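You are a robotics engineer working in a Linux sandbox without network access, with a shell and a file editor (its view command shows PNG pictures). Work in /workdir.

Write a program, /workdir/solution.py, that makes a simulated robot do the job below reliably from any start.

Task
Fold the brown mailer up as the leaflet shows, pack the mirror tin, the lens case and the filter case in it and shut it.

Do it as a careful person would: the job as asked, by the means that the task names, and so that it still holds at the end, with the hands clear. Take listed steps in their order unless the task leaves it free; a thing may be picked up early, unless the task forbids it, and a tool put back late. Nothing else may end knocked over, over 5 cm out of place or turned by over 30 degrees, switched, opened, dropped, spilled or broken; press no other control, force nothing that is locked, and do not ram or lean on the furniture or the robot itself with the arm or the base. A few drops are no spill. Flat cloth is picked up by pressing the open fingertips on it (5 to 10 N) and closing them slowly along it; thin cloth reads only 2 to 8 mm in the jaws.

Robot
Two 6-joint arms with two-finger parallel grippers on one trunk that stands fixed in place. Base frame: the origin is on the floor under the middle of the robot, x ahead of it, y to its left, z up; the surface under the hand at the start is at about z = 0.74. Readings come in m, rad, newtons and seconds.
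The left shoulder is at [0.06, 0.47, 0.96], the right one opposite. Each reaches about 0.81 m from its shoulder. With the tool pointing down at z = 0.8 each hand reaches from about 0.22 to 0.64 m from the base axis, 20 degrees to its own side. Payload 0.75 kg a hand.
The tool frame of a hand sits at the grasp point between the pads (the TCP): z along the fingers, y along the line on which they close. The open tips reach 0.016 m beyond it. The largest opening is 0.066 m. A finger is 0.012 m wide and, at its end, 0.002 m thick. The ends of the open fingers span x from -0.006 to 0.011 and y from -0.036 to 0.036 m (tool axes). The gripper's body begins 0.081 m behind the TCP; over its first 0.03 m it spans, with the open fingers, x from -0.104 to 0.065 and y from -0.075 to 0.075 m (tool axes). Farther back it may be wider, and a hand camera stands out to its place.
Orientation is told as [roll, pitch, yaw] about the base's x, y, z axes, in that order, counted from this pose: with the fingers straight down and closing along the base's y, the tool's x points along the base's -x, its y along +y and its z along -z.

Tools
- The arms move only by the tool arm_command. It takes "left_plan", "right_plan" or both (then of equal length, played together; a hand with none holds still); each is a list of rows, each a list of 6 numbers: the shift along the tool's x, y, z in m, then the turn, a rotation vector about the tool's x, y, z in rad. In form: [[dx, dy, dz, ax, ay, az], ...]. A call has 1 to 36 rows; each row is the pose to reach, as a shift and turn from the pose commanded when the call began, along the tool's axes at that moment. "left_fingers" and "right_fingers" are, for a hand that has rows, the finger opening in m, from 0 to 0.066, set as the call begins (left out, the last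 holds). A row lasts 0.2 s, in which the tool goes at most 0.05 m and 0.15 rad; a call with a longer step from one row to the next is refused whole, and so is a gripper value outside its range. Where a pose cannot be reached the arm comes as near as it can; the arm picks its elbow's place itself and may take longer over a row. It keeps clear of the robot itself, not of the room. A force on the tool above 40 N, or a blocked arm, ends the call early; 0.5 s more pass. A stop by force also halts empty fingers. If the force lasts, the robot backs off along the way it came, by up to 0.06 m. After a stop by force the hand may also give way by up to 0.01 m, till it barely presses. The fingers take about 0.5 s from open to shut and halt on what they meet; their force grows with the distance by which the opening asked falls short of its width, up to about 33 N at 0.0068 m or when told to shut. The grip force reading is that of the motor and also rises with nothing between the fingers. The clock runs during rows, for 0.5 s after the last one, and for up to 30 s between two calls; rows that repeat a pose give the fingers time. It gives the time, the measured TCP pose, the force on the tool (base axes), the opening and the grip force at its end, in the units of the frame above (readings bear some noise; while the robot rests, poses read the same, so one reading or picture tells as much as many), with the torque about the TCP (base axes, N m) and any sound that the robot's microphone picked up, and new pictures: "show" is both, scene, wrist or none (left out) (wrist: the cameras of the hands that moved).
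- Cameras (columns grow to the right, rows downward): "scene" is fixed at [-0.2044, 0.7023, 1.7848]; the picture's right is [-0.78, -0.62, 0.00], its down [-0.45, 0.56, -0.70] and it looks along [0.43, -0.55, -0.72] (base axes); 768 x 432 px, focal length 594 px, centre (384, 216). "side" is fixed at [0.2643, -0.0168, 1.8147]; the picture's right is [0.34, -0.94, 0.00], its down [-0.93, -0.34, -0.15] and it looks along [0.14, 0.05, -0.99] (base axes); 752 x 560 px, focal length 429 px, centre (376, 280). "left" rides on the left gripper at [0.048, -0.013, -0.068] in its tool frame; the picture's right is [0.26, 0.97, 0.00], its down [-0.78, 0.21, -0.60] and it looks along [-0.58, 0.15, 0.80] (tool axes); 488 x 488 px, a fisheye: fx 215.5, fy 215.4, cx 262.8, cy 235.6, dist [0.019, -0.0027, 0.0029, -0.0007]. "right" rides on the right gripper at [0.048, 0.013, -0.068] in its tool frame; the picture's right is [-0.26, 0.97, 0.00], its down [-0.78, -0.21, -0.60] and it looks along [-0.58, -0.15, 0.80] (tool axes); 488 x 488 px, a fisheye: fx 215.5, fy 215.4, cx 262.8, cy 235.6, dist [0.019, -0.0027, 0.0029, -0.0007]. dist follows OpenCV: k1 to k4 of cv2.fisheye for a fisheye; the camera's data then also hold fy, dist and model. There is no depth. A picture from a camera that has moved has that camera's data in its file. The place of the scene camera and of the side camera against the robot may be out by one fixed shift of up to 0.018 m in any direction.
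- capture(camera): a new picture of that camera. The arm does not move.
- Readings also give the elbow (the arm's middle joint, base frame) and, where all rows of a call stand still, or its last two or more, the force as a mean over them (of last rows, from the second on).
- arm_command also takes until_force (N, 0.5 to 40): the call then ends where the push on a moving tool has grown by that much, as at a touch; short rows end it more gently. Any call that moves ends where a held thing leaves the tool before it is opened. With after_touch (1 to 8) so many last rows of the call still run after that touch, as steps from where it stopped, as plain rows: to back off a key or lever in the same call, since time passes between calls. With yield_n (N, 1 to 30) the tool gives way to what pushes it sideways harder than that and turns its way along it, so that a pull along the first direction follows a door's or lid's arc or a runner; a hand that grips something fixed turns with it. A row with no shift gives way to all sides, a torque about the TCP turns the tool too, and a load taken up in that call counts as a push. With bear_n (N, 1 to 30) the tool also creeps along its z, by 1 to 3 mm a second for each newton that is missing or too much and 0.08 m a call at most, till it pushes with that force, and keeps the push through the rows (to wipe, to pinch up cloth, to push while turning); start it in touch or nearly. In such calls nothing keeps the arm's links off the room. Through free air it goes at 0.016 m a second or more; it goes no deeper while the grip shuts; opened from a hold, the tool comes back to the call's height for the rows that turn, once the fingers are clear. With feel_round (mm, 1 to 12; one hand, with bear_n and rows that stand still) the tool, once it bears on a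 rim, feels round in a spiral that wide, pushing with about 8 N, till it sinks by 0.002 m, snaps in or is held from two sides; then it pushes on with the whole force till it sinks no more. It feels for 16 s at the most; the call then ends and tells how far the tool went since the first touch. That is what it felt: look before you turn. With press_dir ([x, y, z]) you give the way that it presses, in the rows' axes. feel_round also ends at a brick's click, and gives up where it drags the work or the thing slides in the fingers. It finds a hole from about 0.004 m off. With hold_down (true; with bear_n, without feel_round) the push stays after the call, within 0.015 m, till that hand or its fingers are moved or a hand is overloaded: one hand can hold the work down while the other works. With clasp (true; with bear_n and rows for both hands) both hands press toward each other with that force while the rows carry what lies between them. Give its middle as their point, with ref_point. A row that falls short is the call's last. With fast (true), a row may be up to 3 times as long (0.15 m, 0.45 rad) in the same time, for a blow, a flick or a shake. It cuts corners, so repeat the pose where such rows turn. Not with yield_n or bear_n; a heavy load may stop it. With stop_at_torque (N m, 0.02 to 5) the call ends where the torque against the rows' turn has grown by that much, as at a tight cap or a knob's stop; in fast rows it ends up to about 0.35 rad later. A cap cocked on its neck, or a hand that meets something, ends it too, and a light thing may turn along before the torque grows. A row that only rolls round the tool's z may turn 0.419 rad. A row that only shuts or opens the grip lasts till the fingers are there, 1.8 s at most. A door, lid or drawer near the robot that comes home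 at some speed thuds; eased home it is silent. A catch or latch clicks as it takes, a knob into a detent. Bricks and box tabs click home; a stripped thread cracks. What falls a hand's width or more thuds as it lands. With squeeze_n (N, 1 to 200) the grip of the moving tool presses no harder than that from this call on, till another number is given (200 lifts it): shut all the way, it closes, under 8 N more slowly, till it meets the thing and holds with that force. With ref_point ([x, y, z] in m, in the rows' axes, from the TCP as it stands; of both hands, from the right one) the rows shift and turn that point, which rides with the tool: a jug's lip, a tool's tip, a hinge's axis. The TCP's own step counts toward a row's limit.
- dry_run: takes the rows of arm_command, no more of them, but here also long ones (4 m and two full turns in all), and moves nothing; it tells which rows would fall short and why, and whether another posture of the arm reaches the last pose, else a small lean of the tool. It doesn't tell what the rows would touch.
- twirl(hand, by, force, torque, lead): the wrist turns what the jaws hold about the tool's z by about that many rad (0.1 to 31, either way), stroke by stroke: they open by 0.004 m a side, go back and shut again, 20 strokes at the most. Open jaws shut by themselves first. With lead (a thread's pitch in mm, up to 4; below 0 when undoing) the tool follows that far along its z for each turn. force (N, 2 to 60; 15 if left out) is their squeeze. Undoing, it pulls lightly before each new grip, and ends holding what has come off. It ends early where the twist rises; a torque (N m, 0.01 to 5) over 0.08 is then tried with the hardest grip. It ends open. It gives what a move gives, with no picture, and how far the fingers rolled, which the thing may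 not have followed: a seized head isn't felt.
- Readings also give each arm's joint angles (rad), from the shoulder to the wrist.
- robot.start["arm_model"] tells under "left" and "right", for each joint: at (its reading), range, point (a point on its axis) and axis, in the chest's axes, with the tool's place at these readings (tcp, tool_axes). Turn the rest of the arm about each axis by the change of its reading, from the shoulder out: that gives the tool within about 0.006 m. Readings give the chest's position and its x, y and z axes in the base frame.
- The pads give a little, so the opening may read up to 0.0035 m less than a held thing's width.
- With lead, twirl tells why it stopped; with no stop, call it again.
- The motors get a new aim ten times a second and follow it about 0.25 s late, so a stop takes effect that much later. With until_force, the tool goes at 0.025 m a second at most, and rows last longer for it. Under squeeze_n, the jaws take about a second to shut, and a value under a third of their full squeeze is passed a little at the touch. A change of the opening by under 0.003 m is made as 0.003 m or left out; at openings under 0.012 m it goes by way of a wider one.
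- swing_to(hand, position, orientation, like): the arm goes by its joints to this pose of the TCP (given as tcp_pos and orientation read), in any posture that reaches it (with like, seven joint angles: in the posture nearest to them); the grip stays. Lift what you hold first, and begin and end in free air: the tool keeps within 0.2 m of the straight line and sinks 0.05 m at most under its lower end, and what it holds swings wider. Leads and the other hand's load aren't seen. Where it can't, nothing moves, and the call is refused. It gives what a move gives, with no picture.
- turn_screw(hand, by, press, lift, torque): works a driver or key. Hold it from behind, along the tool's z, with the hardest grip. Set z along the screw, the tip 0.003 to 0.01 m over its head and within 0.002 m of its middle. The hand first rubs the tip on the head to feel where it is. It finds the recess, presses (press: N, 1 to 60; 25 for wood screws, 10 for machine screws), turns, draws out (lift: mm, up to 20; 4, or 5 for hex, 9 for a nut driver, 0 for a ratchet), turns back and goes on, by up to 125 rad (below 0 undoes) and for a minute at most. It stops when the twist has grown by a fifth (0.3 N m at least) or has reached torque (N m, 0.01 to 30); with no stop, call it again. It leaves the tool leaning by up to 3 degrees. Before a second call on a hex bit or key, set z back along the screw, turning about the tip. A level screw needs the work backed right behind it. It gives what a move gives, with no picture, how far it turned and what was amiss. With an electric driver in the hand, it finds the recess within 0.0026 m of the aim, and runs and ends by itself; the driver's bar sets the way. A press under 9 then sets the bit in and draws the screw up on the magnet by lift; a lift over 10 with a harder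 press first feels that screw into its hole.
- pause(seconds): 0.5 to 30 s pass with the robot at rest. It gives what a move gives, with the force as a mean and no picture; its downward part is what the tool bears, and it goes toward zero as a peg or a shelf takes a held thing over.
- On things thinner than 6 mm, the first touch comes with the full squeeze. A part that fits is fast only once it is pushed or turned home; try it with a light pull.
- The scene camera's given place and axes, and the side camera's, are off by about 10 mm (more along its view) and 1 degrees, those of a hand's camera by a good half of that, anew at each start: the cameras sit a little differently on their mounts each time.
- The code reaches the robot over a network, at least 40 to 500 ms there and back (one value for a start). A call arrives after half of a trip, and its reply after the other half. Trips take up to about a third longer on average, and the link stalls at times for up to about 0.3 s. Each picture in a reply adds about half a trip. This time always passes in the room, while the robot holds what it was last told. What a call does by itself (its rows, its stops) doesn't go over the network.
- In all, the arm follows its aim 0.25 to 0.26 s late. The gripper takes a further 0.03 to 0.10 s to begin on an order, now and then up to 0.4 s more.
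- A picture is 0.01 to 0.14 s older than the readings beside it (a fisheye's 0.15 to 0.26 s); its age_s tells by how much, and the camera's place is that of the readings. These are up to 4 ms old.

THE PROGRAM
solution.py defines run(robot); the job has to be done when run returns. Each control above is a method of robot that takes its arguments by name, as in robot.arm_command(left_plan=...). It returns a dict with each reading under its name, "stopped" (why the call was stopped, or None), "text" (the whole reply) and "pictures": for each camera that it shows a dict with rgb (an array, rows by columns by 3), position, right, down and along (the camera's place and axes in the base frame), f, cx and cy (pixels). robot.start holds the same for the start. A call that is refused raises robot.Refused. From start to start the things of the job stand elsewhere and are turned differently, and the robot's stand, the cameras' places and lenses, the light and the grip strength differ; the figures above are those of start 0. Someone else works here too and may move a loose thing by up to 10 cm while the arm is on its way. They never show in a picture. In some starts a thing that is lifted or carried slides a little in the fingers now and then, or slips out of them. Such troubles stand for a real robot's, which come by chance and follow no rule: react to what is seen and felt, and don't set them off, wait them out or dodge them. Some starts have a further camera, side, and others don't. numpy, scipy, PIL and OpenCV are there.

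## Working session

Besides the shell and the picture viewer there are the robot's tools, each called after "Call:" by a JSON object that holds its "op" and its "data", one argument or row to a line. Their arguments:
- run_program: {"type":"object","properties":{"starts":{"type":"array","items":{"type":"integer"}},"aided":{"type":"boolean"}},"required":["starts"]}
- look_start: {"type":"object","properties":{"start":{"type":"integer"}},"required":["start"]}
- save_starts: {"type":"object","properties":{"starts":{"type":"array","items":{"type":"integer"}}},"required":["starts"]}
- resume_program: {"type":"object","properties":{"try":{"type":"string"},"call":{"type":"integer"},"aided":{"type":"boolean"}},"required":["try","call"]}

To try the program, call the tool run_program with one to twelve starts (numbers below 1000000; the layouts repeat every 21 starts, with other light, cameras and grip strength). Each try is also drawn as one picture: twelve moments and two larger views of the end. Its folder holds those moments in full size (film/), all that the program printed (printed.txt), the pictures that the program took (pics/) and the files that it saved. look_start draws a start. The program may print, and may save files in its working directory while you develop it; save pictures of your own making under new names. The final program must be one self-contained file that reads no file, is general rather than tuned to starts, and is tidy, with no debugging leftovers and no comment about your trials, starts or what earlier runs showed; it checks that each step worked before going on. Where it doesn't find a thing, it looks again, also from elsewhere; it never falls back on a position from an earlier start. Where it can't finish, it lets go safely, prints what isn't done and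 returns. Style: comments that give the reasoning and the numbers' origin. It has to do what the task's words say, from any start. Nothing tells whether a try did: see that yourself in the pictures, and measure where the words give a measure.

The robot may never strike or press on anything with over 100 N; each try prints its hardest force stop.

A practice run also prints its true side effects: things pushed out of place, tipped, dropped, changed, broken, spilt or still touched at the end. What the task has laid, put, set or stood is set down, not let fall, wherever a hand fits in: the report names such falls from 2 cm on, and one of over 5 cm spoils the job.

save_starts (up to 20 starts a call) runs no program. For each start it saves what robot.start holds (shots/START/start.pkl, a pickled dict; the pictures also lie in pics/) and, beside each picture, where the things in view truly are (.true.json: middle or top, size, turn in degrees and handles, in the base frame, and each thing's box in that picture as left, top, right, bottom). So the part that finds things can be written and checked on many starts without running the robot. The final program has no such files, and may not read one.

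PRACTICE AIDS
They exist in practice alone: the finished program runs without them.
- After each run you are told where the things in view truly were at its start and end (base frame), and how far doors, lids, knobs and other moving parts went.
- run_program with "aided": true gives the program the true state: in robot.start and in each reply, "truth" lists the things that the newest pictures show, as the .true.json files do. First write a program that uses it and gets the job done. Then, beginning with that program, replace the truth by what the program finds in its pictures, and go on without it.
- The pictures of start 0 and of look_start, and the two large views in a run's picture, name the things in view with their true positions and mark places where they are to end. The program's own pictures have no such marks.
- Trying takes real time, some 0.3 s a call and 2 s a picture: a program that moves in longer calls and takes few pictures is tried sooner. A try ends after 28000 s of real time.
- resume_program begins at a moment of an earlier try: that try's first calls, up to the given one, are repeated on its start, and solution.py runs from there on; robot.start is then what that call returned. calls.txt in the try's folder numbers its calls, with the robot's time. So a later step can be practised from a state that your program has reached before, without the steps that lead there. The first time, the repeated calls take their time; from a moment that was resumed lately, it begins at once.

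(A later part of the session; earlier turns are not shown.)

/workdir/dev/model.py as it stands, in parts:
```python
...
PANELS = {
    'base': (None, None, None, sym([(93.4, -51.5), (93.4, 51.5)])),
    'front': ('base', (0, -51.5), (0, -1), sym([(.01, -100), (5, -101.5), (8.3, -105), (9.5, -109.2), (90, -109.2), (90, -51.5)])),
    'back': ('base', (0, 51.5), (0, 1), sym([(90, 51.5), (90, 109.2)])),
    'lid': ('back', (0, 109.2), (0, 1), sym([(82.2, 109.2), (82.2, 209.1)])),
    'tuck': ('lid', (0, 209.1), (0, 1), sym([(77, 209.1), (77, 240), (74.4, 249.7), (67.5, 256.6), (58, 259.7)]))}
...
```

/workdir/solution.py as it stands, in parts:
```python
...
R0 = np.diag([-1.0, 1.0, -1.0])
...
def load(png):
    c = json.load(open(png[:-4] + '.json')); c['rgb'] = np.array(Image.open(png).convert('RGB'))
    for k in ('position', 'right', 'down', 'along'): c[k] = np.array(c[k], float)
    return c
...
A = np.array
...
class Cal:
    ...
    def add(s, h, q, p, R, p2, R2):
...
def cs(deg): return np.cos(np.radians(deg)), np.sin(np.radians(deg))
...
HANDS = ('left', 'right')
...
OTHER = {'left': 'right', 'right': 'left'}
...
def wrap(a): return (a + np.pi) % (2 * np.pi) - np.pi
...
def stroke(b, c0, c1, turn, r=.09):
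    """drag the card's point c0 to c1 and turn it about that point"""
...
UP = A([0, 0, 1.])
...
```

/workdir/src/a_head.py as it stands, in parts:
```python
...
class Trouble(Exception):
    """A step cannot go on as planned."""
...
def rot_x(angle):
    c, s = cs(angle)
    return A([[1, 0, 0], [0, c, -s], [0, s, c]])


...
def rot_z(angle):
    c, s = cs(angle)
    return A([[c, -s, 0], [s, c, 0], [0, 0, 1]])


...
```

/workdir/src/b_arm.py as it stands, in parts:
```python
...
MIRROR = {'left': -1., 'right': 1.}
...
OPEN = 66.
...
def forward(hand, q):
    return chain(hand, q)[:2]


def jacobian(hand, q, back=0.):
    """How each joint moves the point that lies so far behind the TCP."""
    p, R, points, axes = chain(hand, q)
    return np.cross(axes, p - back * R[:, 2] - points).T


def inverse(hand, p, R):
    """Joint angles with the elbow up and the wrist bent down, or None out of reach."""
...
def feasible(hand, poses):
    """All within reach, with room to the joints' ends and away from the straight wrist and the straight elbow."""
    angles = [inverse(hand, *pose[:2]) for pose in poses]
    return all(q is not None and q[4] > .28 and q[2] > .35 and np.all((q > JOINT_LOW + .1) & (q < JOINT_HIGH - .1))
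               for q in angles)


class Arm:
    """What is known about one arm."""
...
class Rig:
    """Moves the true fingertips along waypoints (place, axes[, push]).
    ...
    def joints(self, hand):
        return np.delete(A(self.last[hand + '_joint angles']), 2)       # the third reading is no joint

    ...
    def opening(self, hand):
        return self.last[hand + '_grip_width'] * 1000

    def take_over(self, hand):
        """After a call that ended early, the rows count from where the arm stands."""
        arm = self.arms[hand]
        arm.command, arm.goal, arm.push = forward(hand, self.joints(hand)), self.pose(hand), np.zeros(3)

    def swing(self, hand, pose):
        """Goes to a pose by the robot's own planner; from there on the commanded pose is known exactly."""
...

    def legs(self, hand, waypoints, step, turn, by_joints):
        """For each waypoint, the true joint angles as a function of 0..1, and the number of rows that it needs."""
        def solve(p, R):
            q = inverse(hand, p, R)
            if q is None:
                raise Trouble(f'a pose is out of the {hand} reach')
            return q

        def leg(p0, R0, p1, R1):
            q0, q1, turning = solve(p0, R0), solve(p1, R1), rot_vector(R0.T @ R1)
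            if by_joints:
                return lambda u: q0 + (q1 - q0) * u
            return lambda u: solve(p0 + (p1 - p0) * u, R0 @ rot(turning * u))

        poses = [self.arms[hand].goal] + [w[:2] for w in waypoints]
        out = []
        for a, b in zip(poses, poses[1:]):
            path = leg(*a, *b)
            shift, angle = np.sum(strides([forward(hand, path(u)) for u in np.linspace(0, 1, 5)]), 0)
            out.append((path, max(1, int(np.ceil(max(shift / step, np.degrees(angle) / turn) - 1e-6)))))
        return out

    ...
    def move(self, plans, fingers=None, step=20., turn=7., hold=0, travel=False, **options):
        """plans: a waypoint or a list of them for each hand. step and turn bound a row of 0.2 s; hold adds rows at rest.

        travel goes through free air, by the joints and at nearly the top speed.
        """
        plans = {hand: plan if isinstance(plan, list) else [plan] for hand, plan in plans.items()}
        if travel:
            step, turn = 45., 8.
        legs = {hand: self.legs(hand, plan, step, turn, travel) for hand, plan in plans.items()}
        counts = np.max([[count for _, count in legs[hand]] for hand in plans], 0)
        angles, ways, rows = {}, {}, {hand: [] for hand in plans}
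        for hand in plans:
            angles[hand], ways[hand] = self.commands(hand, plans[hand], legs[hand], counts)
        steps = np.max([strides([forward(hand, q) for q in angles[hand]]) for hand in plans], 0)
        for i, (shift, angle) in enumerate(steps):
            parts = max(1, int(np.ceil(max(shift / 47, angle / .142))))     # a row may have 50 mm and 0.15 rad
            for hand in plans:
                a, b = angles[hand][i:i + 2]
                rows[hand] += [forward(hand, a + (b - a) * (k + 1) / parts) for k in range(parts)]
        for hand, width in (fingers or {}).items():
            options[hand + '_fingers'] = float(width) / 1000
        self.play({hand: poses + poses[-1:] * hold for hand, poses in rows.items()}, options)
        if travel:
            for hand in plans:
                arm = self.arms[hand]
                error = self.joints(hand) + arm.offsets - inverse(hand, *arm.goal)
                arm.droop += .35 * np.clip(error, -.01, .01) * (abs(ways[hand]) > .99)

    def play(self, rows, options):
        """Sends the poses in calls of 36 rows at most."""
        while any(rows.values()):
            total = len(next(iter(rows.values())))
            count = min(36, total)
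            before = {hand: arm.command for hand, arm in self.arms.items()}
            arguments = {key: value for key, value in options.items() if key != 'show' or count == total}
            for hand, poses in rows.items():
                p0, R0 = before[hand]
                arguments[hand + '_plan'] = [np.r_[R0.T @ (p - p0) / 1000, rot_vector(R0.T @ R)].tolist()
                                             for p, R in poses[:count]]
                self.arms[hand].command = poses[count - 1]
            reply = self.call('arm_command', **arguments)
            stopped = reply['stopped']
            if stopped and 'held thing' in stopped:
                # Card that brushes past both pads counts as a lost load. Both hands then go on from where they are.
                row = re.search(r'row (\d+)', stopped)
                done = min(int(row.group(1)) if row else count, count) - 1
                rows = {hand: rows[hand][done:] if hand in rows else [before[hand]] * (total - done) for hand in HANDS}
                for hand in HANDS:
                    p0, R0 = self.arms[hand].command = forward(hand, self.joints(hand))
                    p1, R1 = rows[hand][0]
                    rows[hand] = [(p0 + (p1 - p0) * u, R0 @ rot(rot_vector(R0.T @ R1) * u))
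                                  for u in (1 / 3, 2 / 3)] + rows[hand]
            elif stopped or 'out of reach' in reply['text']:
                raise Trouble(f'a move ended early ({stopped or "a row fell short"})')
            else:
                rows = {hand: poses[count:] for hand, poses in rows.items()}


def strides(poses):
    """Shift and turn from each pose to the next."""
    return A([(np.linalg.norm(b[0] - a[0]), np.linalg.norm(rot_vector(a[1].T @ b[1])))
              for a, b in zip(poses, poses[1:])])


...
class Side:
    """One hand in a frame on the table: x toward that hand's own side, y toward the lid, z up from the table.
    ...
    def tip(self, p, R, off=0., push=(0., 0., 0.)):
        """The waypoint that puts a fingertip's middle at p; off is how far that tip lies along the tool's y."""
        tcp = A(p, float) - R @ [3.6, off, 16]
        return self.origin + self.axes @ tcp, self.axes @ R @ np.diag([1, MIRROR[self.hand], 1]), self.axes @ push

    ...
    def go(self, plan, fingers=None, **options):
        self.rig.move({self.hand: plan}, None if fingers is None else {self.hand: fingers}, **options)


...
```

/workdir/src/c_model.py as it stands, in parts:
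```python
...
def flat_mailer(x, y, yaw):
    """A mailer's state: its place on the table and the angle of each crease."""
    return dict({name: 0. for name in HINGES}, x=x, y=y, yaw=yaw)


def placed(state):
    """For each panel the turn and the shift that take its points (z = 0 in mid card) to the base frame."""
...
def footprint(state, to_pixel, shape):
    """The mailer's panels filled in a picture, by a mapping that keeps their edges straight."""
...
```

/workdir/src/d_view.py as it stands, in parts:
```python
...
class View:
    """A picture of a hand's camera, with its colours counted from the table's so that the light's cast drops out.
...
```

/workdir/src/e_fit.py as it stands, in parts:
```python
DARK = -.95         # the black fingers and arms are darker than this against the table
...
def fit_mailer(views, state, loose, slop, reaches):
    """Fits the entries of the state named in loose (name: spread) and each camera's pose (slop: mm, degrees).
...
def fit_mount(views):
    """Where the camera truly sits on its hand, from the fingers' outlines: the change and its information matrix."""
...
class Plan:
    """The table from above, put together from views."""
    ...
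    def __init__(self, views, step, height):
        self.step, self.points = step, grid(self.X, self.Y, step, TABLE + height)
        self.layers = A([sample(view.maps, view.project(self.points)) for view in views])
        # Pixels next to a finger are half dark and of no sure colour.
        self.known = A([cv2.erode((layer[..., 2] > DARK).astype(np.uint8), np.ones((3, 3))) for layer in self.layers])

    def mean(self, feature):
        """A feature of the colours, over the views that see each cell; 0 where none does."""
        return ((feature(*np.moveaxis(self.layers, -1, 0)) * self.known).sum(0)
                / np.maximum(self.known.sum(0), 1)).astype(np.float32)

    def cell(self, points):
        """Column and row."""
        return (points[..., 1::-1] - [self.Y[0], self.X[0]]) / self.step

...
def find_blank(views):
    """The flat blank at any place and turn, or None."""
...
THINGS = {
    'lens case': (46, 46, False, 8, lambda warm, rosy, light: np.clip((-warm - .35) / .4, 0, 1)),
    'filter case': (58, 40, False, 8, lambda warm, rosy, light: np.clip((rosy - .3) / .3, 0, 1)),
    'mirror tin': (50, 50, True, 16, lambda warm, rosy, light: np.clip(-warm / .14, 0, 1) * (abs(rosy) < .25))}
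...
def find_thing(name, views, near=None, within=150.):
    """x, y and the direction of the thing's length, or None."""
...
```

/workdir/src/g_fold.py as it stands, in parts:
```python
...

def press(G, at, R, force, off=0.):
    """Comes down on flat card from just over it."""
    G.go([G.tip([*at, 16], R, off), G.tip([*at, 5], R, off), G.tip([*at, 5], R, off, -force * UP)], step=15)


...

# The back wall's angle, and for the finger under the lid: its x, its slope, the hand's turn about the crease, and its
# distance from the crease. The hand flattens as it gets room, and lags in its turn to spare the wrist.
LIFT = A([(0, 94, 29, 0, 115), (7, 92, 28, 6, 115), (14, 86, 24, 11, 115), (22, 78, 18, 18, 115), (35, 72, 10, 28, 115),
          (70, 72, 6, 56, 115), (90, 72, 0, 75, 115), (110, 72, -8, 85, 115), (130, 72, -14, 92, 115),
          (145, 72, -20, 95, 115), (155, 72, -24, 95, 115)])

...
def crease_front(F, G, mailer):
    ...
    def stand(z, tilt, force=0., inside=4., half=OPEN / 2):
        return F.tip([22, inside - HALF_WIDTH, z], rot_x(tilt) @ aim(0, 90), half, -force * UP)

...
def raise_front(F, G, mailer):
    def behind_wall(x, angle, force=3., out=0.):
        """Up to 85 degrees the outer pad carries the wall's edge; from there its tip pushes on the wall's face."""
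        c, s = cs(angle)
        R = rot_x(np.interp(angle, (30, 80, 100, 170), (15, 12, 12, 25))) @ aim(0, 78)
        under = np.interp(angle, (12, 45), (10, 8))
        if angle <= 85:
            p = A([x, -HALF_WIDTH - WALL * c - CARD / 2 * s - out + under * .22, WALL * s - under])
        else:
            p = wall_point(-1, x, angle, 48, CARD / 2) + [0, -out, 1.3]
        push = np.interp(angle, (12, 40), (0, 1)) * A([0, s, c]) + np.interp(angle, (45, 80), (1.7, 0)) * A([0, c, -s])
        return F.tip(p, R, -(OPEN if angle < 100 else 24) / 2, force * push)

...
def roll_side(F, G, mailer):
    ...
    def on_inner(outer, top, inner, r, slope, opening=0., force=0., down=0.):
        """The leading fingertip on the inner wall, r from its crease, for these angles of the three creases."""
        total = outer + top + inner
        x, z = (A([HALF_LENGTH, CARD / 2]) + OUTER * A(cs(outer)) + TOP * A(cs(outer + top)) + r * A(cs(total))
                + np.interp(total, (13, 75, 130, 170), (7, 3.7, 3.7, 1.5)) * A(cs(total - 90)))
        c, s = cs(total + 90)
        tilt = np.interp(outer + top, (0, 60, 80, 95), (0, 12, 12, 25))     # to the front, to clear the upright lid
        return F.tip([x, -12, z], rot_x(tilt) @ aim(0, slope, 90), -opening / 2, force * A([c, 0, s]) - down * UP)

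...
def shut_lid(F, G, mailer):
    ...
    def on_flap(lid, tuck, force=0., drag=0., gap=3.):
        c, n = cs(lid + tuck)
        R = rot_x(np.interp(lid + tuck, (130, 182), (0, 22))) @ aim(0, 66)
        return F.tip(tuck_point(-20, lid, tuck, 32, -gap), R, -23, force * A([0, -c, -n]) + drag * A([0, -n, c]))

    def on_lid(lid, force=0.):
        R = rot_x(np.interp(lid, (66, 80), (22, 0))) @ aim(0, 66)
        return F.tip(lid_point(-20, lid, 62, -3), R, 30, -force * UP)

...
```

View /workdir/start0/pics/000_scene.png

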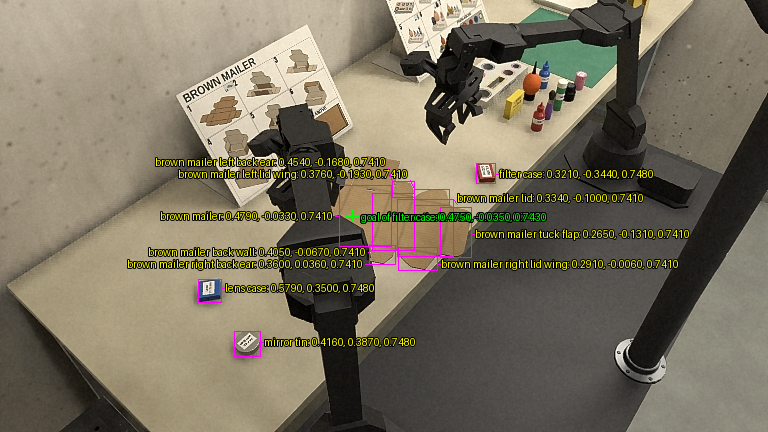

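```bash
cd /workdir; python3 - <<'E'
import re
p='src/g_fold.py'; s=open(p).read()
s=s.replace("rot_x(tilt) @ aim(0, 90), half, -force * UP)","rot_x(tilt) @ aim(0, 90), -half, -force * UP)")
s=s.replace("return F.tip(p, R, -(OPEN if angle < 100 else 24) / 2, force * push)","return F.tip(p, R, (OPEN if angle < 100 else 24) / 2, force * push)")
s=s.replace("aim(0, slope, 90), -opening / 2, force * A([c, 0, s])","aim(0, slope, 90), opening / 2, force * A([c, 0, s])")
s=s.replace("R, -23, force * A([0, -c, -n])","R, 23, force * A([0, -c, -n])")
s=s.replace("R, 30, -force * UP)","R, -30, -force * UP)")
s=s.replace('''# The back wall's angle, and for the finger under the lid: its x, its slope, the hand's turn about the crease, and its
# distance from the crease. The hand flattens as it gets room, and lags in its turn to spare the wrist.
LIFT = A([(0, 94, 29, 0, 115), (7, 92, 28, 6, 115), (14, 86, 24, 11, 115), (22, 78, 18, 18, 115), (35, 72, 10, 28, 115),
          (70, 72, 6, 56, 115), (90, 72, 0, 75, 115), (110, 72, -8, 85, 115), (130, 72, -14, 92, 115),
          (145, 72, -20, 95, 115), (155, 72, -24, 95, 115)])''','''# The back wall's angle, and for the finger under the lid: its x, its slope and the hand's turn about the crease.
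# The hand flattens as it gets room, and lags in its turn to spare the wrist.
LIFT = A([(0, 94, 29, 0), (7, 92, 28, 6), (14, 86, 24, 11), (22, 78, 18, 18), (35, 72, 10, 28), (70, 72, 6, 56),
          (90, 72, 0, 75), (110, 72, -8, 85), (130, 72, -14, 92), (145, 72, -20, 95), (155, 72, -24, 95)])''')
s=s.replace("def press(G, at, R, force, off=0.):","EAR_DONE = 70\n\n\ndef press(G, at, R, force, off=0.):")
open(p,'w').write(s)
p='src/b_arm.py'; s=open(p).read()
s=s.replace('''            if by_joints:
                return lambda u: q0 + (q1 - q0) * u
            return lambda u: solve(p0 + (p1 - p0) * u, R0 @ rot(turning * u))
''','''
            def wrist_by_joints(u):
                q = q0 + (q1 - q0) * u
                for _ in range(4):
                    q[:3] += np.linalg.solve(jacobian(hand, q)[:, :3], p0 + (p1 - p0) * u - forward(hand, q)[0])
                return q

            return wrist_by_joints if travel else lambda u: solve(p0 + (p1 - p0) * u, R0 @ rot(turning * u))
''').replace("def legs(self, hand, waypoints, step, turn, by_joints):","def legs(self, hand, waypoints, step, turn, travel):")
s=s.replace("travel goes through free air, by the joints and at nearly the top speed.","travel goes through free air at nearly the top speed, and turns the wrist by its joints, so that they neither\n        pass their ends nor straighten.")
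open(p,'w').write(s)
p='src/e_fit.py'; s=open(p).read()
s=s.replace('''        # Pixels next to a finger are half dark and of no sure colour.
        self.known = A([cv2.erode((layer[..., 2] > DARK).astype(np.uint8), np.ones((3, 3))) for layer in self.layers])
''','''        # A view counts by the pixels that it spends on a cell. Those next to a finger are of no sure colour.
        rays = A([view.pose[0] - self.points for view in views])
        self.weights = rays[..., 2] / np.linalg.norm(rays, axis=-1) ** 3 * A(
            [cv2.erode((layer[..., 2] > DARK).astype(np.uint8), np.ones((3, 3))) for layer in self.layers])
''').replace('''        return ((feature(*np.moveaxis(self.layers, -1, 0)) * self.known).sum(0)
                / np.maximum(self.known.sum(0), 1)).astype(np.float32)''','''        return ((feature(*np.moveaxis(self.layers, -1, 0)) * self.weights).sum(0)
                / (self.weights.sum(0) + 1e-12)).astype(np.float32)''')
open(p,'w').write(s)
E
cat > src/f_move.py <<'E'
# ------------------------------------------------------------------------------------------------ dragging, carrying

def spot(x, y, yaw=-90.):
    """A place on the table; at a yaw of -90 the lid points away from the robot."""
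    return dict(x=x, y=y, yaw=yaw)


def pivot(place):
    """The middle of the flat blank: there is card for 90 mm all round it, and none farther than SWEEP."""
    return A([place['x'], place['y']]) + 35 * A(cs(place['yaw'] + 90))


SWEEP = 232.


def drag(rig, start, end, turn):
    """Both hands press on the flat card either side of a point, take that point along and turn the card about it."""
    plans = {}
    for hand in HANDS:
        frames = [Side(rig, hand, spot(*start + (end - start) * u + 88 * A(cs(turn * (u - .5) - 90 * MIRROR[hand]))))
                  for u in np.linspace(0, 1, 7)]
        for R in (aim(azimuth, slope) for slope in (72, 64, 55, 45) for azimuth in (0, 15, -15, -60)):
            first, last = ([frame.tip([0, 0, z], R) for z in (70, 16, 5)] for frame in (frames[0], frames[-1]))
            pressed = [frame.tip([0, 0, 5], R, 0, -7 * UP) for frame in frames]
            plans[hand] = first + pressed[:1] + pressed + pressed[-1:] + last[::-1]
            if feasible(hand, plans[hand]):
                break
        else:
            raise Trouble('the blank lies out of reach')
    rig.move({hand: plans[hand][0] for hand in HANDS}, dict.fromkeys(HANDS, 0), travel=True)
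    rig.move({hand: plans[hand][1:] for hand in HANDS}, step=15)


def shift(rig, mailer, goal):
    """Slides the mailer by its flat side walls, which stay free when the back wall is up."""
    def at(hand, u, z, force=0.):
        place = {key: mailer[key] + (goal[key] - mailer[key]) * u for key in goal}
        return Side(rig, hand, place).tip([125, 0, z], aim(0, 55), 0, -force * UP)

    rig.move({hand: at(hand, 0, 70) for hand in HANDS}, dict.fromkeys(HANDS, 0), travel=True)
    path = (0, 16), (0, 5), (0, 5, 7), (0, 5, 7), (.5, 5, 7), (1, 5, 7), (1, 5, 7), (1, 5), (1, 70)
    rig.move({hand: [at(hand, *point) for point in path] for hand in HANDS}, step=12)


class Grip:
    """A way to hold a thing across its width: the wrist leans back along it, and the fingers sit behind its middle."""
    HEIGHT = 5.     # of the fingertips over the thing's foot

    def __init__(self, name, lean=0., behind=0.):
        self.name, self.R, self.behind = name, rot_x(lean) @ aim(0, 90, -90), behind
        self.width = THINGS[name][1]

    def pose(self, side, x, y, z):
        """The waypoint that puts the middle of the thing's foot there, its length along y."""
        return side.tip([x, y - self.behind, z + self.HEIGHT], self.R)

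    def frames(self, rig, hand, thing):
        """The frames on the thing in which this grip can be reached, the one that strains the wrist least first."""
        length, width, disc = THINGS[self.name][:3]
        frames = [Side(rig, hand, spot(*thing[:2], thing[2] - 90 + turn))
                  for turn in range(0, 360, 15 if disc else 90 if length == width else 180)]
        frames = [frame for frame in frames if feasible(hand, [self.pose(frame, 0, 0, z) for z in (0, 50, 110)])]

        def strain(frame):
            q = inverse(hand, *self.pose(frame, 0, 0, 0)[:2])
            return abs(q[3]) + abs(q[4] - 1.3) + .3 * abs(q[5])
        return sorted(frames, key=strain)

    def holds(self, side):
        """The pads give by up to 3.5 mm; a thing that is caught askew reads wider."""
        return -5 < side.rig.opening(side.hand) - self.width < 3
E
cat > src/h_job.py <<'E'
# ----------------------------------------------------------------------------------------------------------- the job

# The flat blank lies near the robot so that its lid clears the leaflet. With the back wall up it moves out, to give
# the hands room between the front wall and the robot's stand.
FLAT_SPOT, WORK_SPOT = spot(315., 0.), spot(390., 0.)
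WORK_ZONE = 345.        # to either side: the side wall's edge, an open hand beyond it and half a thing

HOME = (170, 0, 135), aim(0, 50)        # each camera looks at the mailer from its side
OVERVIEW = (230, 0, 230), aim(0, 65)
OUTLOOKS = [((480, 0, 260), aim(0, 80)), ((330, 120, 260), aim(-30, 75)), ((330, -60, 260), aim(0, 85, 60))]
# Poses round the blank that turn each joint far enough to tell its offset from the others.
TOUR = [((150, 0, 130), aim(0, 50)), ((150, 0, 100), aim(0, 28)), ((120, 20, 120), aim(0, 45, 90)),
        ((60, 20, 130), aim(0, 85, 90)), ((50, 0, 130), aim(0, 80)), ((60, -10, 130), rot_x(10) @ aim(0, 85, -90))]


class Job:
    def __init__(self, robot):
        self.rig = Rig(robot)
        self.mailer = None
        self.things = {}            # name: x, y and turn, as last seen on the table
        self.packed = {}            # name: x and y in the mailer
        self.sightings, self.places = [], []
        self.table_views = []

    def sides(self, place=None):
        return [Side(self.rig, hand, place or self.mailer) for hand in HANDS]

    def pictures(self, poses):
        self.rig.move(poses, dict.fromkeys(poses, OPEN), travel=True, hold=2, show='wrist')
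        return [View(self.rig.arms[hand], self.rig.last) for hand in poses]

    def pictures_from(self, place, pose):
        return self.pictures({side.hand: side.tip(*pose) for side in self.sides(place)})

    # ---- finding out where things are

    def survey(self):
        views = [View(self.rig.arms[hand], self.rig.last) for hand in HANDS]
        for side in self.sides(WORK_SPOT):
            self.rig.swing(side.hand, side.tip(*OVERVIEW))
        for pose in (OUTLOOKS[0], OVERVIEW):
            views += self.pictures_from(WORK_SPOT, pose)
        self.mailer = find_blank(views)
        self.table_views = views
        self.table_views += self.calibrate()
        for view in self.table_views:
            view.locate()
        for name in THINGS:
            self.things[name] = find_thing(name, self.table_views)

    def calibrate(self):
        """Each hand in turn looks at the flat blank from all round."""
        views = []
        for hand in HANDS:
            y = min(self.mailer['y'], 100) if hand == 'right' else max(self.mailer['y'], -100)
            side = Side(self.rig, hand, spot(np.clip(self.mailer['x'], 330, 420), y))
            self.rig.move({OTHER[hand]: Side(self.rig, OTHER[hand], spot(390, y)).tip((300, 0, 230), OVERVIEW[1])}, travel=True)
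            for pose in TOUR:
                views += self.pictures({hand: side.tip(*pose)})
            side.go(side.tip(*OVERVIEW), travel=True)
        arms, number = self.rig.arms, len(self.places)
        mounts = {hand: fit_mount([view for view in views if view.arm.hand == hand]) for hand in HANDS}
        if not self.sightings:
            for hand in HANDS:
                arms[hand].mount = mounts[hand][0]
        self.places.append([self.mailer[key] for key in ('x', 'y', 'yaw')])
        for reaches in ((30, 30, 20, 12, 6, 3), (12, 6, 3, 3)):
            turn, origin, sightings = rot_z(self.mailer['yaw']), A([self.mailer['x'], self.mailer['y'], TABLE]), []
            for view in views:
                view.locate()
                _, ((p, R),), share = fit_mailer([view], self.mailer, {}, (20, 4), reaches)
                if share > .7:
                    sightings.append((view, number, (turn.T @ (p - origin), turn.T @ R)))
            places, misses = calibrate(arms, mounts, self.sightings + sightings, self.places)
            self.places = places.tolist()
            self.mailer = flat_mailer(*places[-1])
        self.sightings += sightings
        self.misses = misses
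        for hand in HANDS:
            arms[hand].goal = self.rig.pose(hand)
        return views

    def look(self, loose=None):
        views = self.pictures_from(self.mailer, HOME) if abs(wrap(self.mailer['yaw'] + 90)) < 20 else self.pictures_from(spot(*pivot(self.mailer)), OVERVIEW)
        self.views = views

    # ---- clearing the table

    def needed_room(self, plan):
        """The cells that the blank sweeps on its way to its spot, and those where the hands work on it."""
        mask = footprint(self.mailer, plan.cell, plan.points.shape[:2])
        way = pivot(FLAT_SPOT) - pivot(self.mailer)
        for u in (.25, .5, .75, 1):
            mask |= footprint(dict(self.mailer, x=self.mailer['x'] + way[0] * u, y=self.mailer['y'] + way[1] * u),
                              plan.cell, mask.shape)
        mask |= np.linalg.norm(plan.points[..., :2] - pivot(FLAT_SPOT), axis=2) < SWEEP
        return (cv2.distanceTransform(1 - mask, cv2.DIST_L2, 5) * plan.step < 45) | (abs(plan.points[..., 1]) < WORK_ZONE)

    def parking_place(self, name, plan, needed):
        """The nearest place on bare table that is not needed and leaves an open hand room."""
        bare = plan.mean(lambda warm, rosy, light: (abs(warm) < .12) & (abs(rosy) < .12) & (abs(light) < .45)) > .5
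        x, y = plan.points[..., 0], plan.points[..., 1]
        for other, thing in self.things.items():
            near = np.hypot(x - thing[0], y - thing[1]) < (48 if other == name else 36)
            bare[near] = other == name
        bare |= footprint(self.mailer, plan.cell, bare.shape) > 0
        room = cv2.distanceTransform(cv2.medianBlur(bare.astype(np.uint8), 3), cv2.DIST_L2, 5) * plan.step
        thing = self.things[name]
        cost = np.hypot(x - thing[0], y - thing[1]) + np.hypot(x - 380, abs(y) - 380) + 20 * np.maximum(85 - room, 0)
        cost[needed | (y * thing[1] < 0) | (x < 290) | (x > 540) | (abs(y) > 590)] = np.inf
        return plan.points[np.unravel_index(cost.argmin(), cost.shape)][:2]

    def clear_table(self):
        plan = Plan(self.table_views, 5, 0)
        needed = self.needed_room(plan)
        for name in THINGS:
            column, row = np.round(plan.cell(self.things[name])).astype(int)
            if needed[row, column]:
                self.park(name, self.parking_place(name, plan, needed))

    def park(self, name, place):
        grip = Grip(name)
        hand = self.pick(grip).hand
        # The thing is left with its length along x, the way in which it is taken for packing.
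        side = Side(self.rig, hand, spot(*place))
        side.go(grip.pose(side, 0, 0, 45), travel=True)
        side.go(grip.pose(side, 0, 0, 0), step=12, hold=1)
        side.go(grip.pose(side, 0, 0, 0), OPEN, hold=2)
        side.go(grip.pose(side, 0, 0, 100), step=35)
        self.things[name] = A([*place, 0.])

    def locate(self, name, view):
        return find_thing(name, [view], self.things[name])

    def pick(self, grip):
        name = grip.name
        hand = 'left' if self.things[name][1] > 0 else 'right'
        side = grip.frames(self.rig, hand, self.things[name])[0]
        view, = self.pictures({hand: grip.pose(side, 0, 0, 90)})
        self.things[name] = self.locate(name, view)
        side = grip.frames(self.rig, hand, self.things[name])[0]
        side.go(grip.pose(side, 0, 0, 50), travel=True)
        side.go(grip.pose(side, 0, 0, 0), step=15, hold=1)
        side.go(grip.pose(side, 0, 0, 0), 0, hold=4, squeeze_n=200)
        side.go(grip.pose(side, 0, 0, 45), hold=1)
        if not grip.holds(side):
            raise Trouble(f'the {name} is not in the fingers')
        return side

    def lay_square(self):
        """Drags the blank to its spot and turns it there, by up to 65 degrees at a stroke."""
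        for _ in range(10):
            here, there, turn = pivot(self.mailer), pivot(FLAT_SPOT), wrap(FLAT_SPOT['yaw'] - self.mailer['yaw'])
            if np.linalg.norm(there - here) < 12 and abs(turn) < 3:
                return
            turn = 0 if np.linalg.norm(there - here) > 30 and abs(turn) > 20 else turn / np.ceil(abs(turn) / 65 + 1e-6)
            drag(self.rig, here, there, turn)
            yaw = self.mailer['yaw'] + turn
            self.mailer.update(spot(*there - 35 * A(cs(yaw + 90)), wrap(yaw)))
            self.look()
        raise Trouble('the blank does not come to its spot')

    # ---- packing

    def pack_at_end(self, name, end):
        """The fingers need 30 mm beside a thing, so it is set down short of its end and then pushed there."""
        grip = Grip(name, lean=22)
        side = self.carry_in(grip, end * 24, 16)
        x, R = end * MIRROR[side.hand], grip.R
        # A shut finger's back stands 7 mm off the middle where it meets the thing's top edge.
        path = [(-12, 40), (-12, 9), (73 - grip.width - 7, 9), (-5, 9), (0, 100)]
        side.go(side.tip([x * -12, 16, 40], R), 0, hold=1)
        side.go([side.tip([x * u, 16, z], R) for u, z in path[1:4]], step=8)
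        side.go(side.tip([0, 10, 110], R), step=30)

    def carry_in(self, grip, x, y):
        taken = self.pick(grip)
        side = Side(self.rig, taken.hand, self.mailer)
        x *= MIRROR[side.hand]
        side.go([grip.pose(side, 200, -10, 85), grip.pose(side, 120, -10, 85), grip.pose(side, x, y, 85)], travel=True)
        if not grip.holds(side):
            raise Trouble(f'the {grip.name} slipped out')
        side.go([grip.pose(side, x, y, 25), grip.pose(side, x, y, CARD)], step=14, hold=1)
        side.go(grip.pose(side, x, y, CARD), grip.width + 6, hold=2)
        side.go(grip.pose(side, x, y, 35), step=12)
        return side

    def look_inside(self, hand):
        side = Side(self.rig, hand, self.mailer)
        view, = self.pictures({hand: side.tip([0, -20, 130], aim(0, 90, -90))})
        side.go(side.tip([170, -20, 135], aim(0, 80, -70)), travel=True)
        return view

    def pack(self):
        self.pack_at_end('mirror tin', -1)
        self.look_inside('left')
        self.look()
        self.pack_at_end('lens case', 1)
        self.look_inside('left')
        self.look()
        side = self.carry_in(Grip('filter case', 3, 14), -2, -2)
        side.go(side.tip([0, -16, 110], aim(0, 90, -90)), step=30)
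        self.look_inside('right')
        self.look()

    def step(self, step, hand):
        step(Side(self.rig, hand, self.mailer), Side(self.rig, OTHER[hand], self.mailer), self.mailer)
        self.look()
E
cat > src/z_dev.py <<'E'
# ---- development only
import pickle, time, traceback, os
np.set_printoptions(precision=2, suppress=True, linewidth=200)
NAMES={'front':'front wall','back':'back wall','lid':'lid','tuck':'tuck flap'}
for _h in HANDS:
    for _a,_b in (('front ear','front ear'),('back ear','back ear'),('wing','lid wing'),('outer','outer wall'),('top','wall top'),('inner','inner wall')): NAMES[f'{_h} {_a}']=f'{_h} {_b}'
SHORT={n:''.join(w[0] for w in n.split()) for n in HINGES}
class Dev:
    T={}; calls=0; n=0; log=[]; fresh=set(); t0=0
def note(*a):
    with open('log.txt','a') as f: print(*a,file=f)
def absorb(r):
    t=r.get('truth')
    if t is None: return
    for x in (t['things'] if isinstance(t,dict) else t):
        n=x['name'].replace('brown mailer ',''); Dev.T[n]=x; Dev.fresh.add(n)
def true_mailer():
    m=Dev.T['brown mailer']; s=flat_mailer(m['centre'][0]*1e3,m['centre'][1]*1e3,m['yaw'])
    for n,t in NAMES.items():
        if t in Dev.T: s[n]=float(Dev.T[t]['now'])
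    return s
def true_thing(name):
    t=Dev.T[name]; return A([t['centre'][0]*1e3,t['centre'][1]*1e3,t['yaw']])
def brief(s,stale=True): return '%.0f %.0f %.0f '%(s['x'],s['y'],s['yaw'])+' '.join('%s%.0f%s'%(SHORT[n],s[n],'?' if stale and NAMES[n] not in Dev.fresh else '') for n in HINGES if abs(s[n])>1.5)
_call=Rig.call
def call(self,name,**k):
    r=_call(self,name,**k); Dev.calls+=1; absorb(r)
    fr=[f for f in traceback.extract_stack() if f.name not in('call','play','move','go','<module>','wrapper','pictures','pictures_from')][-1]
    Dev.log.append(dict(n=Dev.calls,where='%s:%d'%(fr.name,fr.lineno),t=r['time_s'],stopped=r['stopped'],heard=re.findall(r'heard:.*',r['text']),
        **{h:dict(q=self.joints(h),off=self.arms[h].offsets,goal=self.arms[h].goal,push=self.arms[h].push,F=r[h+'_wrist_force'],w=self.opening(h),moved=h+'_plan' in k) for h in HANDS},truth=true_mailer() if 'brown mailer' in Dev.T else None))
    return r
Rig.call=call
def film(rig):
    for cam in ('scene','side'):
        if cam in rig.robot.start['pictures'] or cam=='side':
            try: absorb(rig.robot.capture(camera=cam)); Dev.calls+=1
            except rig.robot.Refused: pass
def freeze(v): return dict(hand=v.arm.hand,lens=v.lens,q=v.q,opening=v.opening,offsets=v.arm.offsets,mount=v.arm.mount)
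def thaw(d,arm=None):
    if arm is None: arm=Arm(d['hand']); arm.offsets,arm.mount=d['offsets'],d['mount']
    h=d['hand']; return View(arm,{'pictures':{h:d['lens']},h+'_joint angles':np.insert(d['q'],2,0),h+'_grip_width':d['opening']/1e3})
def keep(kind,views,**k):
    Dev.n+=1
    pickle.dump(dict(views=[freeze(v) for v in views],T=dict(Dev.T),fresh=set(Dev.fresh),truth=true_mailer() if 'brown mailer' in Dev.T else None,call=Dev.calls,**k),open('%s_%03d.pkl'%(kind,Dev.calls),'wb'))
def checkpoint(job):
    pickle.dump(dict(arms={h:a.__dict__ for h,a in job.rig.arms.items()},job={k:v for k,v in job.__dict__.items() if k not in('rig','sightings','table_views','views')},T=Dev.T,calls=Dev.calls),open('state_%03d.pkl'%Dev.calls,'wb'))
    pickle.dump(Dev.log,open('trace.pkl','wb'))
def restore(job,path):
    d=pickle.load(open(path,'rb'))
    for h in HANDS: job.rig.arms[h].__dict__.update(d['arms'][h])
    job.__dict__.update(d['job']); Dev.T=d['T']; Dev.calls=d['calls']
E
cat > src/z_exp1.py <<'E'
_look=Job.look
def look(self,*a,**k):
    Dev.fresh=set(); _look(self,*a,**k); belief=dict(self.mailer); film(self.rig)
    self.mailer=true_mailer(); keep('look',self.views,belief=belief,step=getattr(self,'tag','')); checkpoint(self)
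    note(Dev.calls,'%.0fs'%self.rig.last['time_s'],getattr(self,'tag',''),brief(self.mailer))
Job.look=look
def locate(self,name,view):
    r=find_thing(name,[view],self.things[name]); t=true_thing(name); keep('hover',[view],name=name,near=self.things[name])
    note('hover',name,None if r is None else (r-t).round(),'%.2f'%find_thing.score,'moved',(t-self.things[name])[:2].round()); return t
Job.locate=locate
_inside=Job.look_inside
def look_inside(self,hand):
    v=_inside(self,hand); keep('inside',[v]); m=true_mailer()
    note('inside',[(n[:4],*(rot_z(-m['yaw'])@(A(Dev.T[n]['centre'])*1e3-[m['x'],m['y'],740])).round().tolist(),round(wrap(Dev.T[n]['yaw']-m['yaw']))) for n in THINGS]); return v
Job.look_inside=look_inside
def until(job,step,hands,done,tries=2):
    for i in range(tries):
        if done(job.mailer): return
        job.tag=step.__name__+' '+hands[i%len(hands)]; job.step(step,hands[i%len(hands)])
    if not done(job.mailer): raise Trouble('failed '+job.tag)
def run(robot):
    job=Job(robot); absorb(robot.start)
    try:
        if RESUME: restore(job,RESUME)
        else:
            job.survey(); film(job.rig); m=true_mailer(); keep('survey',job.table_views)
            note('survey',[round(wrap(job.mailer[k]-m[k]),1) for k in('x','y','yaw')],job.misses.round(1),[None if job.things[n] is None else (job.things[n]-true_thing(n))[:2].round() for n in THINGS])
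            job.things={n:true_thing(n) for n in THINGS}; job.mailer=m
            job.clear_table(); job.tag='drag'; job.look(); job.lay_square()
            V=job.calibrate(); keep('tour',V); m=true_mailer(); note('tour',[round(wrap(job.mailer[k]-m[k]),1) for k in('x','y','yaw')],job.misses.round(1),*[np.degrees(job.rig.arms[h].offsets).round(1) for h in HANDS]); job.look()
        until(job,crease_wing,['right'],lambda m:m['right wing']>=7 or m['back']>10)
        until(job,raise_back,['right'],lambda m:m['back']>=74)
        if job.mailer['x']<360: job.tag='shift'; shift(job.rig,job.mailer,WORK_SPOT); job.mailer.update(WORK_SPOT); job.look()
        until(job,crease_front,['right','left'],lambda m:m['front']>=7)
        until(job,raise_front,['right','left'],lambda m:m['front']>=76)
        for h in ('right','left'): until(job,fold_ears,[h],lambda m:min(m[h+' front ear'],m[h+' back ear'])>=EAR_DONE)
        for h in ('right','left'):
            until(job,crease_side,[h],lambda m:m[h+' inner']>=8 or m[h+' outer']>25)
            until(job,roll_side,[h],lambda m:m[h+' outer']>=86 and m[h+' top']+m[h+' inner']>172)
        if not job.packed: job.tag='pack'; job.pack(); job.packed=dict(all=1); checkpoint(job)
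        for h in ('right','left'): until(job,fold_wing,[h],lambda m:m[h+' wing']>=86)
        until(job,fold_tuck,['left'],lambda m:m['tuck']>=40)
        until(job,shut_lid,['left'],lambda m:m['lid']>=85,1)
        print('done',job.rig.last['time_s'])
    except Trouble as t:
        print('TROUBLE',t,Dev.log[-1]['where'],Dev.calls); film(job.rig); note('end',brief(true_mailer()))
    finally: pickle.dump(Dev.log,open('trace.pkl','wb'))
E
cat > build.py <<'E'
import sys,glob
# build.py            -> final program;  build.py exp1 [run call] -> with the development harness
parts=[open(f).read().rstrip('\n') for f in sorted(glob.glob('/workdir/src/[a-y]_*.py'))]
if len(sys.argv)>1:
    res=None if len(sys.argv)<3 else '/workdir/runs/%s/state_%03d.pkl'%(sys.argv[2],int(sys.argv[3]))
    parts+=[open('/workdir/src/z_dev.py').read(),'RESUME=%r'%res,open('/workdir/src/z_%s.py'%sys.argv[1]).read()]
open('/workdir/solution.py','w').write('\n\n\n'.join(parts).rstrip('\n')+'\n')
E
python3 build.py exp1; python3 -c "import ast;ast.parse(open('solution.py').read())"; python3 -m pyflakes solution.py 2>&1 | head
```

```text
python3.13: No module named pyflakes
```

```bash
cd /workdir; cat > fake.py <<'E'
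exec(open('lib.py').read())
import traceback
from scipy.spatial import cKDTree
def hexa(c, n):
    U = np.stack(np.meshgrid(*[np.linspace(0, 1, k) for k in n], indexing='ij'), -1).reshape(-1, 3); U = U[((U == 0) | (U == 1)).any(1)]
    r = A(c[0]) * (1 - U[:, 2:]) + A(c[1]) * U[:, 2:]
    return np.c_[r[:, 0] + (r[:, 1] - r[:, 0]) * U[:, 0], r[:, 2] + (r[:, 3] - r[:, 2]) * U[:, 1], r[:, 4]]
_hp={}
def hand_parts(h, w):
    if (h,w) in _hp: return _hp[h,w]
    g = w/2; s = MIRROR[h]; P = {}
    f = np.vstack([hexa(((-1.2, 8.5, g, g + 2.2, 16), (-17.2, 18, g + 4.3, g + 21.4, -30)), (4, 3, 14)), hexa(((-17.2, 18, g + 4.3, g + 21.4, -30), (-27, 30, g + 7, g + 33, -60)), (7, 5, 7)), hexa(((-27, 30, g + 7, g + 33, -60), (-22, 22, g + 5, g + 36, -81)), (7, 5, 4))])
    P['f+'] = f; P['f-'] = f * [1, -1, 1]
    P['rail'] = hexa(((-32, 28, -75, 75, -81), (-32, 28, -75, 75, -113)), (8, 18, 5))
    P['body'] = hexa(((-30, 30, -35, 35, -113), (-30, 30, -35, 35, -215)), (6, 6, 9))
    P['d405'] = np.vstack([hexa(((-104, -62, -22, 22, -100), (-98, -56, -22, 22, -138)), (6, 6, 5)), hexa(((-62, -30, -14, 14, -115), (-62, -30, -14, 14, -140)), (4, 3, 3))])
    P['fish'] = hexa(((36, 65, 13 * s - 14, 13 * s + 14, -62), (36, 65, 13 * s - 14, 13 * s + 14, -92)), (5, 5, 5))
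    _hp[h,w]=(np.vstack(list(P.values())),sum([[k]*len(v) for k,v in P.items()],[])); return _hp[h,w]
def cloud(h,pose,w): P,n=hand_parts(h,round(w)); return pose[0]+P@pose[1].T,n
def to_mailer(state,W):
    R,t=placed(state); L=np.einsum('pni,pij->pnj',W[None]-t[:,None],R); d=(np.einsum('pnj,pkj->pnk',L,PLANES[...,:3])-PLANES[:,None,:,3]).max(2)
    p,i=np.unravel_index(d.argmin(),d.shape); return d[p,i],list(PANELS)[p],i
class Fake:
    class Refused(Exception): pass
    def __init__(s,poses):
        s.pose=dict(poses); s.w={h:66. for h in HANDS}; s.t=0; s.rec=[]; s.start=s.reply(); s.grip=None
    def reply(s):
        r=dict(stopped=None,text='',time_s=s.t,pictures={})
        for h in HANDS: r[h+'_joint angles']=np.insert(inverse(h,*s.pose[h]),2,0); r[h+'_grip_width']=s.w[h]/1e3
        return r
    def pause(s,seconds): s.t+=seconds; return s.reply()
    def arm_command(s,**k):
        st=[f for f in traceback.extract_stack() if f.name not in('call','play','move','go','arm_command','<module>','check')]; fr=st[-1]
        base=dict(s.pose); H=[h for h in HANDS if h+'_plan' in k]; n=len(k[H[0]+'_plan']); assert n<=36
        for h in H:
            if h+'_fingers' in k: s.w[h]=k[h+'_fingers']*1e3 if (k[h+'_fingers']>0 or not s.grip) else s.grip
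        rows=[]
        for i in range(n):
            for h in H:
                r=A(k[h+'_plan'][i]); new=(base[h][0]+base[h][1]@r[:3]*1e3,base[h][1]@rot(r[3:])); d=strides([s.pose[h],new])[0]; assert d[0]<50 and d[1]<.15,d
                s.pose[h]=new
            rows.append(dict(s.pose))
        s.t+=n*.2+.8; s.rec.append((fr.name,fr.lineno,H,rows,dict(s.w))); return s.reply()
def fake_rig(place,pose=None):
    ps={h:Side(None,h,place).tip(*(pose or HOME))[:2] for h in HANDS}; f=Fake(ps); rig=Rig(f)
    for h in HANDS: rig.take_over(h); rig.arms[h].slack=lambda q:(np.zeros(6),np.full(6,1e-9))
    return f,rig
def report(f,states,lim=4,tips=False):
    for name,line,H,rows,w in f.rec:
        out={}
        def worst(k,d,txt):
            if k not in out or d<out[k][0]: out[k]=(d,txt)
        for row in rows:
            C={h:cloud(h,row[h],w[h]) for h in HANDS}
            d=cKDTree(C['left'][0]).query(C['right'][0],distance_upper_bound=30)[0].min()
            if d<20: worst('hands',d,'')
            for h in H:
                W,n=C[h]; q=inverse(h,*row[h]); far=np.linalg.norm(W-row[h][0],axis=1)>w[h]/2+22
                if q[4]<.22: worst(h[0]+'sing',np.degrees(q[4]),'')
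                m=np.min([q-JOINT_LOW,JOINT_HIGH-q])
                if m<.1: worst(h[0]+'lim',np.degrees(m),'')
                if W[far,2].min()-TABLE<lim: worst(h[0]+'table',W[far,2].min()-TABLE,n[np.flatnonzero(far)[W[far,2].argmin()]])
                d=np.maximum(W[:,0]-180,W[:,2]-830).min()
                if d<15: worst(h[0]+'stand',d,'')
                for j,S in enumerate(states):
                    d,p,i=to_mailer(S,W)
                    if d<lim: worst('%s%d'%(h[0],j),d,'%s/%s@%.0f'%(n[i],p,16-((W[i]-row[h][0])@row[h][1])[2]))
        if out: print(' ',name,line,'|'.join('%s %.0f %s'%(k,*v) for k,v in out.items()))
def check(step,hand,before,after,lim=4):
    f,rig=fake_rig(before); step(Side(rig,hand,before),Side(rig,OTHER[hand],before),before)
    rig.move({h:Side(rig,h,before).tip(*HOME) for h in HANDS},dict.fromkeys(HANDS,66),travel=True)
    print(step.__name__,hand,'%.0fs'%f.t); report(f,[before,after],lim)
E
cat > u5.py <<'E'
exec(open('fake.py').read())
STIFFNESS=STIFFNESS*1e6
s0=flat_mailer(315,0,-90); s1=dict(s0,**{'right wing':14}); s2=dict(s1,back=85); check(crease_wing,'right',s0,s1); check(raise_back,'right',s1,s2)
s3=dict(s2,x=390); s4=dict(s3,front=13); s5=dict(s3,front=85); check(crease_front,'right',s3,s4); check(raise_front,'right',s4,s5)
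s6=dict(s5,**{'right front ear':89,'right back ear':89}); check(fold_ears,'right',s5,s6)
E
python3 u5.py
```

```text
Traceback (most recent call last):
  File "/workdir/u5.py", line 3, in <module>
    s0=flat_mailer(315,0,-90); s1=dict(s0,**{'right wing':14}); s2=dict(s1,back=85); check(crease_wing,'right',s0,s1); check(raise_back,'right',s1,s2)
                                                                                     ~~~~~^^^^^^^^^^^^^^^^^^^^^^^^^^^
  File "<string>", line 71, in check
  File "<string>", line 189, in move
  File "<string>", line 208, in play
  File "<string>", line 93, in call
  File "<string>", line 33, in arm_command
IndexError: list index out of range
```

```bash
cd /workdir; sed -i "s/'<module>','check')\]; fr=st\[-1\]/'<module>')]; fr=st[-1]/" fake.py; python3 u5.py
```

```text
crease_wing right 22s
  press 13 l0 -0 f+/lid@0|l1 -0 f+/lid@0
  crease_by_edge 41 r0 0 f-/right wing@0|r1 0 f-/right wing@0|hands 14 
raise_back right 61s
  press 13 l0 -1 f-/base@-0|l1 -1 f-/base@-0
  raise_back 78 rtable 3 f-|r0 -1 f-/right wing@25
  raise_back 83 r0 -1 f-/right wing@14|r1 -1 f-/right wing@32
  raise_back 84 r1 -1 f-/right wing@18
  hold_flat 17 l1 -1 d405/tuck@116
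  press 13 l0 -0 f-/left outer@0|l1 -0 f-/left outer@0
  raise_back 90 r1 0 f+/right wing@71
  raise_back 91 r1 -1 f-/right wing@25|rlim 1 |r0 -1 fish/right inner@101|rtable -17 fish
  raise_back 93 rlim 1 |rtable -6 fish|r0 -1 fish/right inner@93|r1 -1 f-/lid@4
crease_front right 17s
  crease_front 105 r0 -0 f-/base@0|r1 -0 f-/base@0
  crease_front 106 r0 -1 f+/front@0|r1 -1 f-/front@-0
  crease_front 108 r0 -1 f-/front@0|r1 -1 f-/front@-0|rlim 5 
  crease_front 109 r0 -1 f-/front@0|r1 -1 f-/front@0
  crease_front 110 r0 -0 f-/base@0|r1 -0 f-/base@0
raise_front right 49s
  press 13 l0 -1 rail/left wing@97|l1 -1 rail/left wing@97
  raise_front 130 r1 -1 f-/front@18
  raise_front 131 r1 -1 f+/front@4|r0 -1 f+/front@0|hands 10 
  raise_front 133 hands 10 |r1 -1 f+/front@-0
  rise 22 l0 -1 rail/left wing@97|l1 -1 rail/left wing@97
  press 13 l0 -1 f+/left top@-0|l1 -1 f+/left top@-0
  raise_front 141 r1 -1 f+/front@0
  raise_front 143 r1 1 f+/front@66
  raise_front 145 r1 -1 f+/front@-0
fold_ears right 40s
  press 13 l0 -1 rail/left wing@129|l1 -1 rail/left wing@129
  swing_flap 157 r0 3 f-/right front ear@28
  swing_flap 158 r0 -1 f-/right front ear@7|r1 -1 f-/right front ear@4
  swing_flap 160 r1 -1 f-/right front ear@21|r0 2 f+/front@0
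  swing_flap 160 r0 -0 f+/front@0|r1 -1 f-/right front ear@21
  swing_flap 160 r0 -0 f+/front@-0|r1 -1 f-/right front ear@32
  swing_flap 161 r0 -1 f+/front@4|r1 -1 f+/front@4
  swing_flap 162 r1 -1 f-/right front ear@21
  swing_flap 158 r0 -1 f+/right back ear@4|r1 -1 f+/right back ear@7
  swing_flap 160 r1 -1 f+/right back ear@14|r0 3 f-/back@-0
  swing_flap 160 r0 0 f-/back@0|r1 -1 f+/right back ear@18
  swing_flap 160 r0 -0 f-/back@0|r1 -1 f+/right back ear@28
  swing_flap 161 r0 -1 f-/back@7|r1 -1 f-/back@7
  swing_flap 162 r1 -1 f+/right back ear@11
  rise 22 l0 -1 rail/lid@105|l1 -1 rail/lid@105
```

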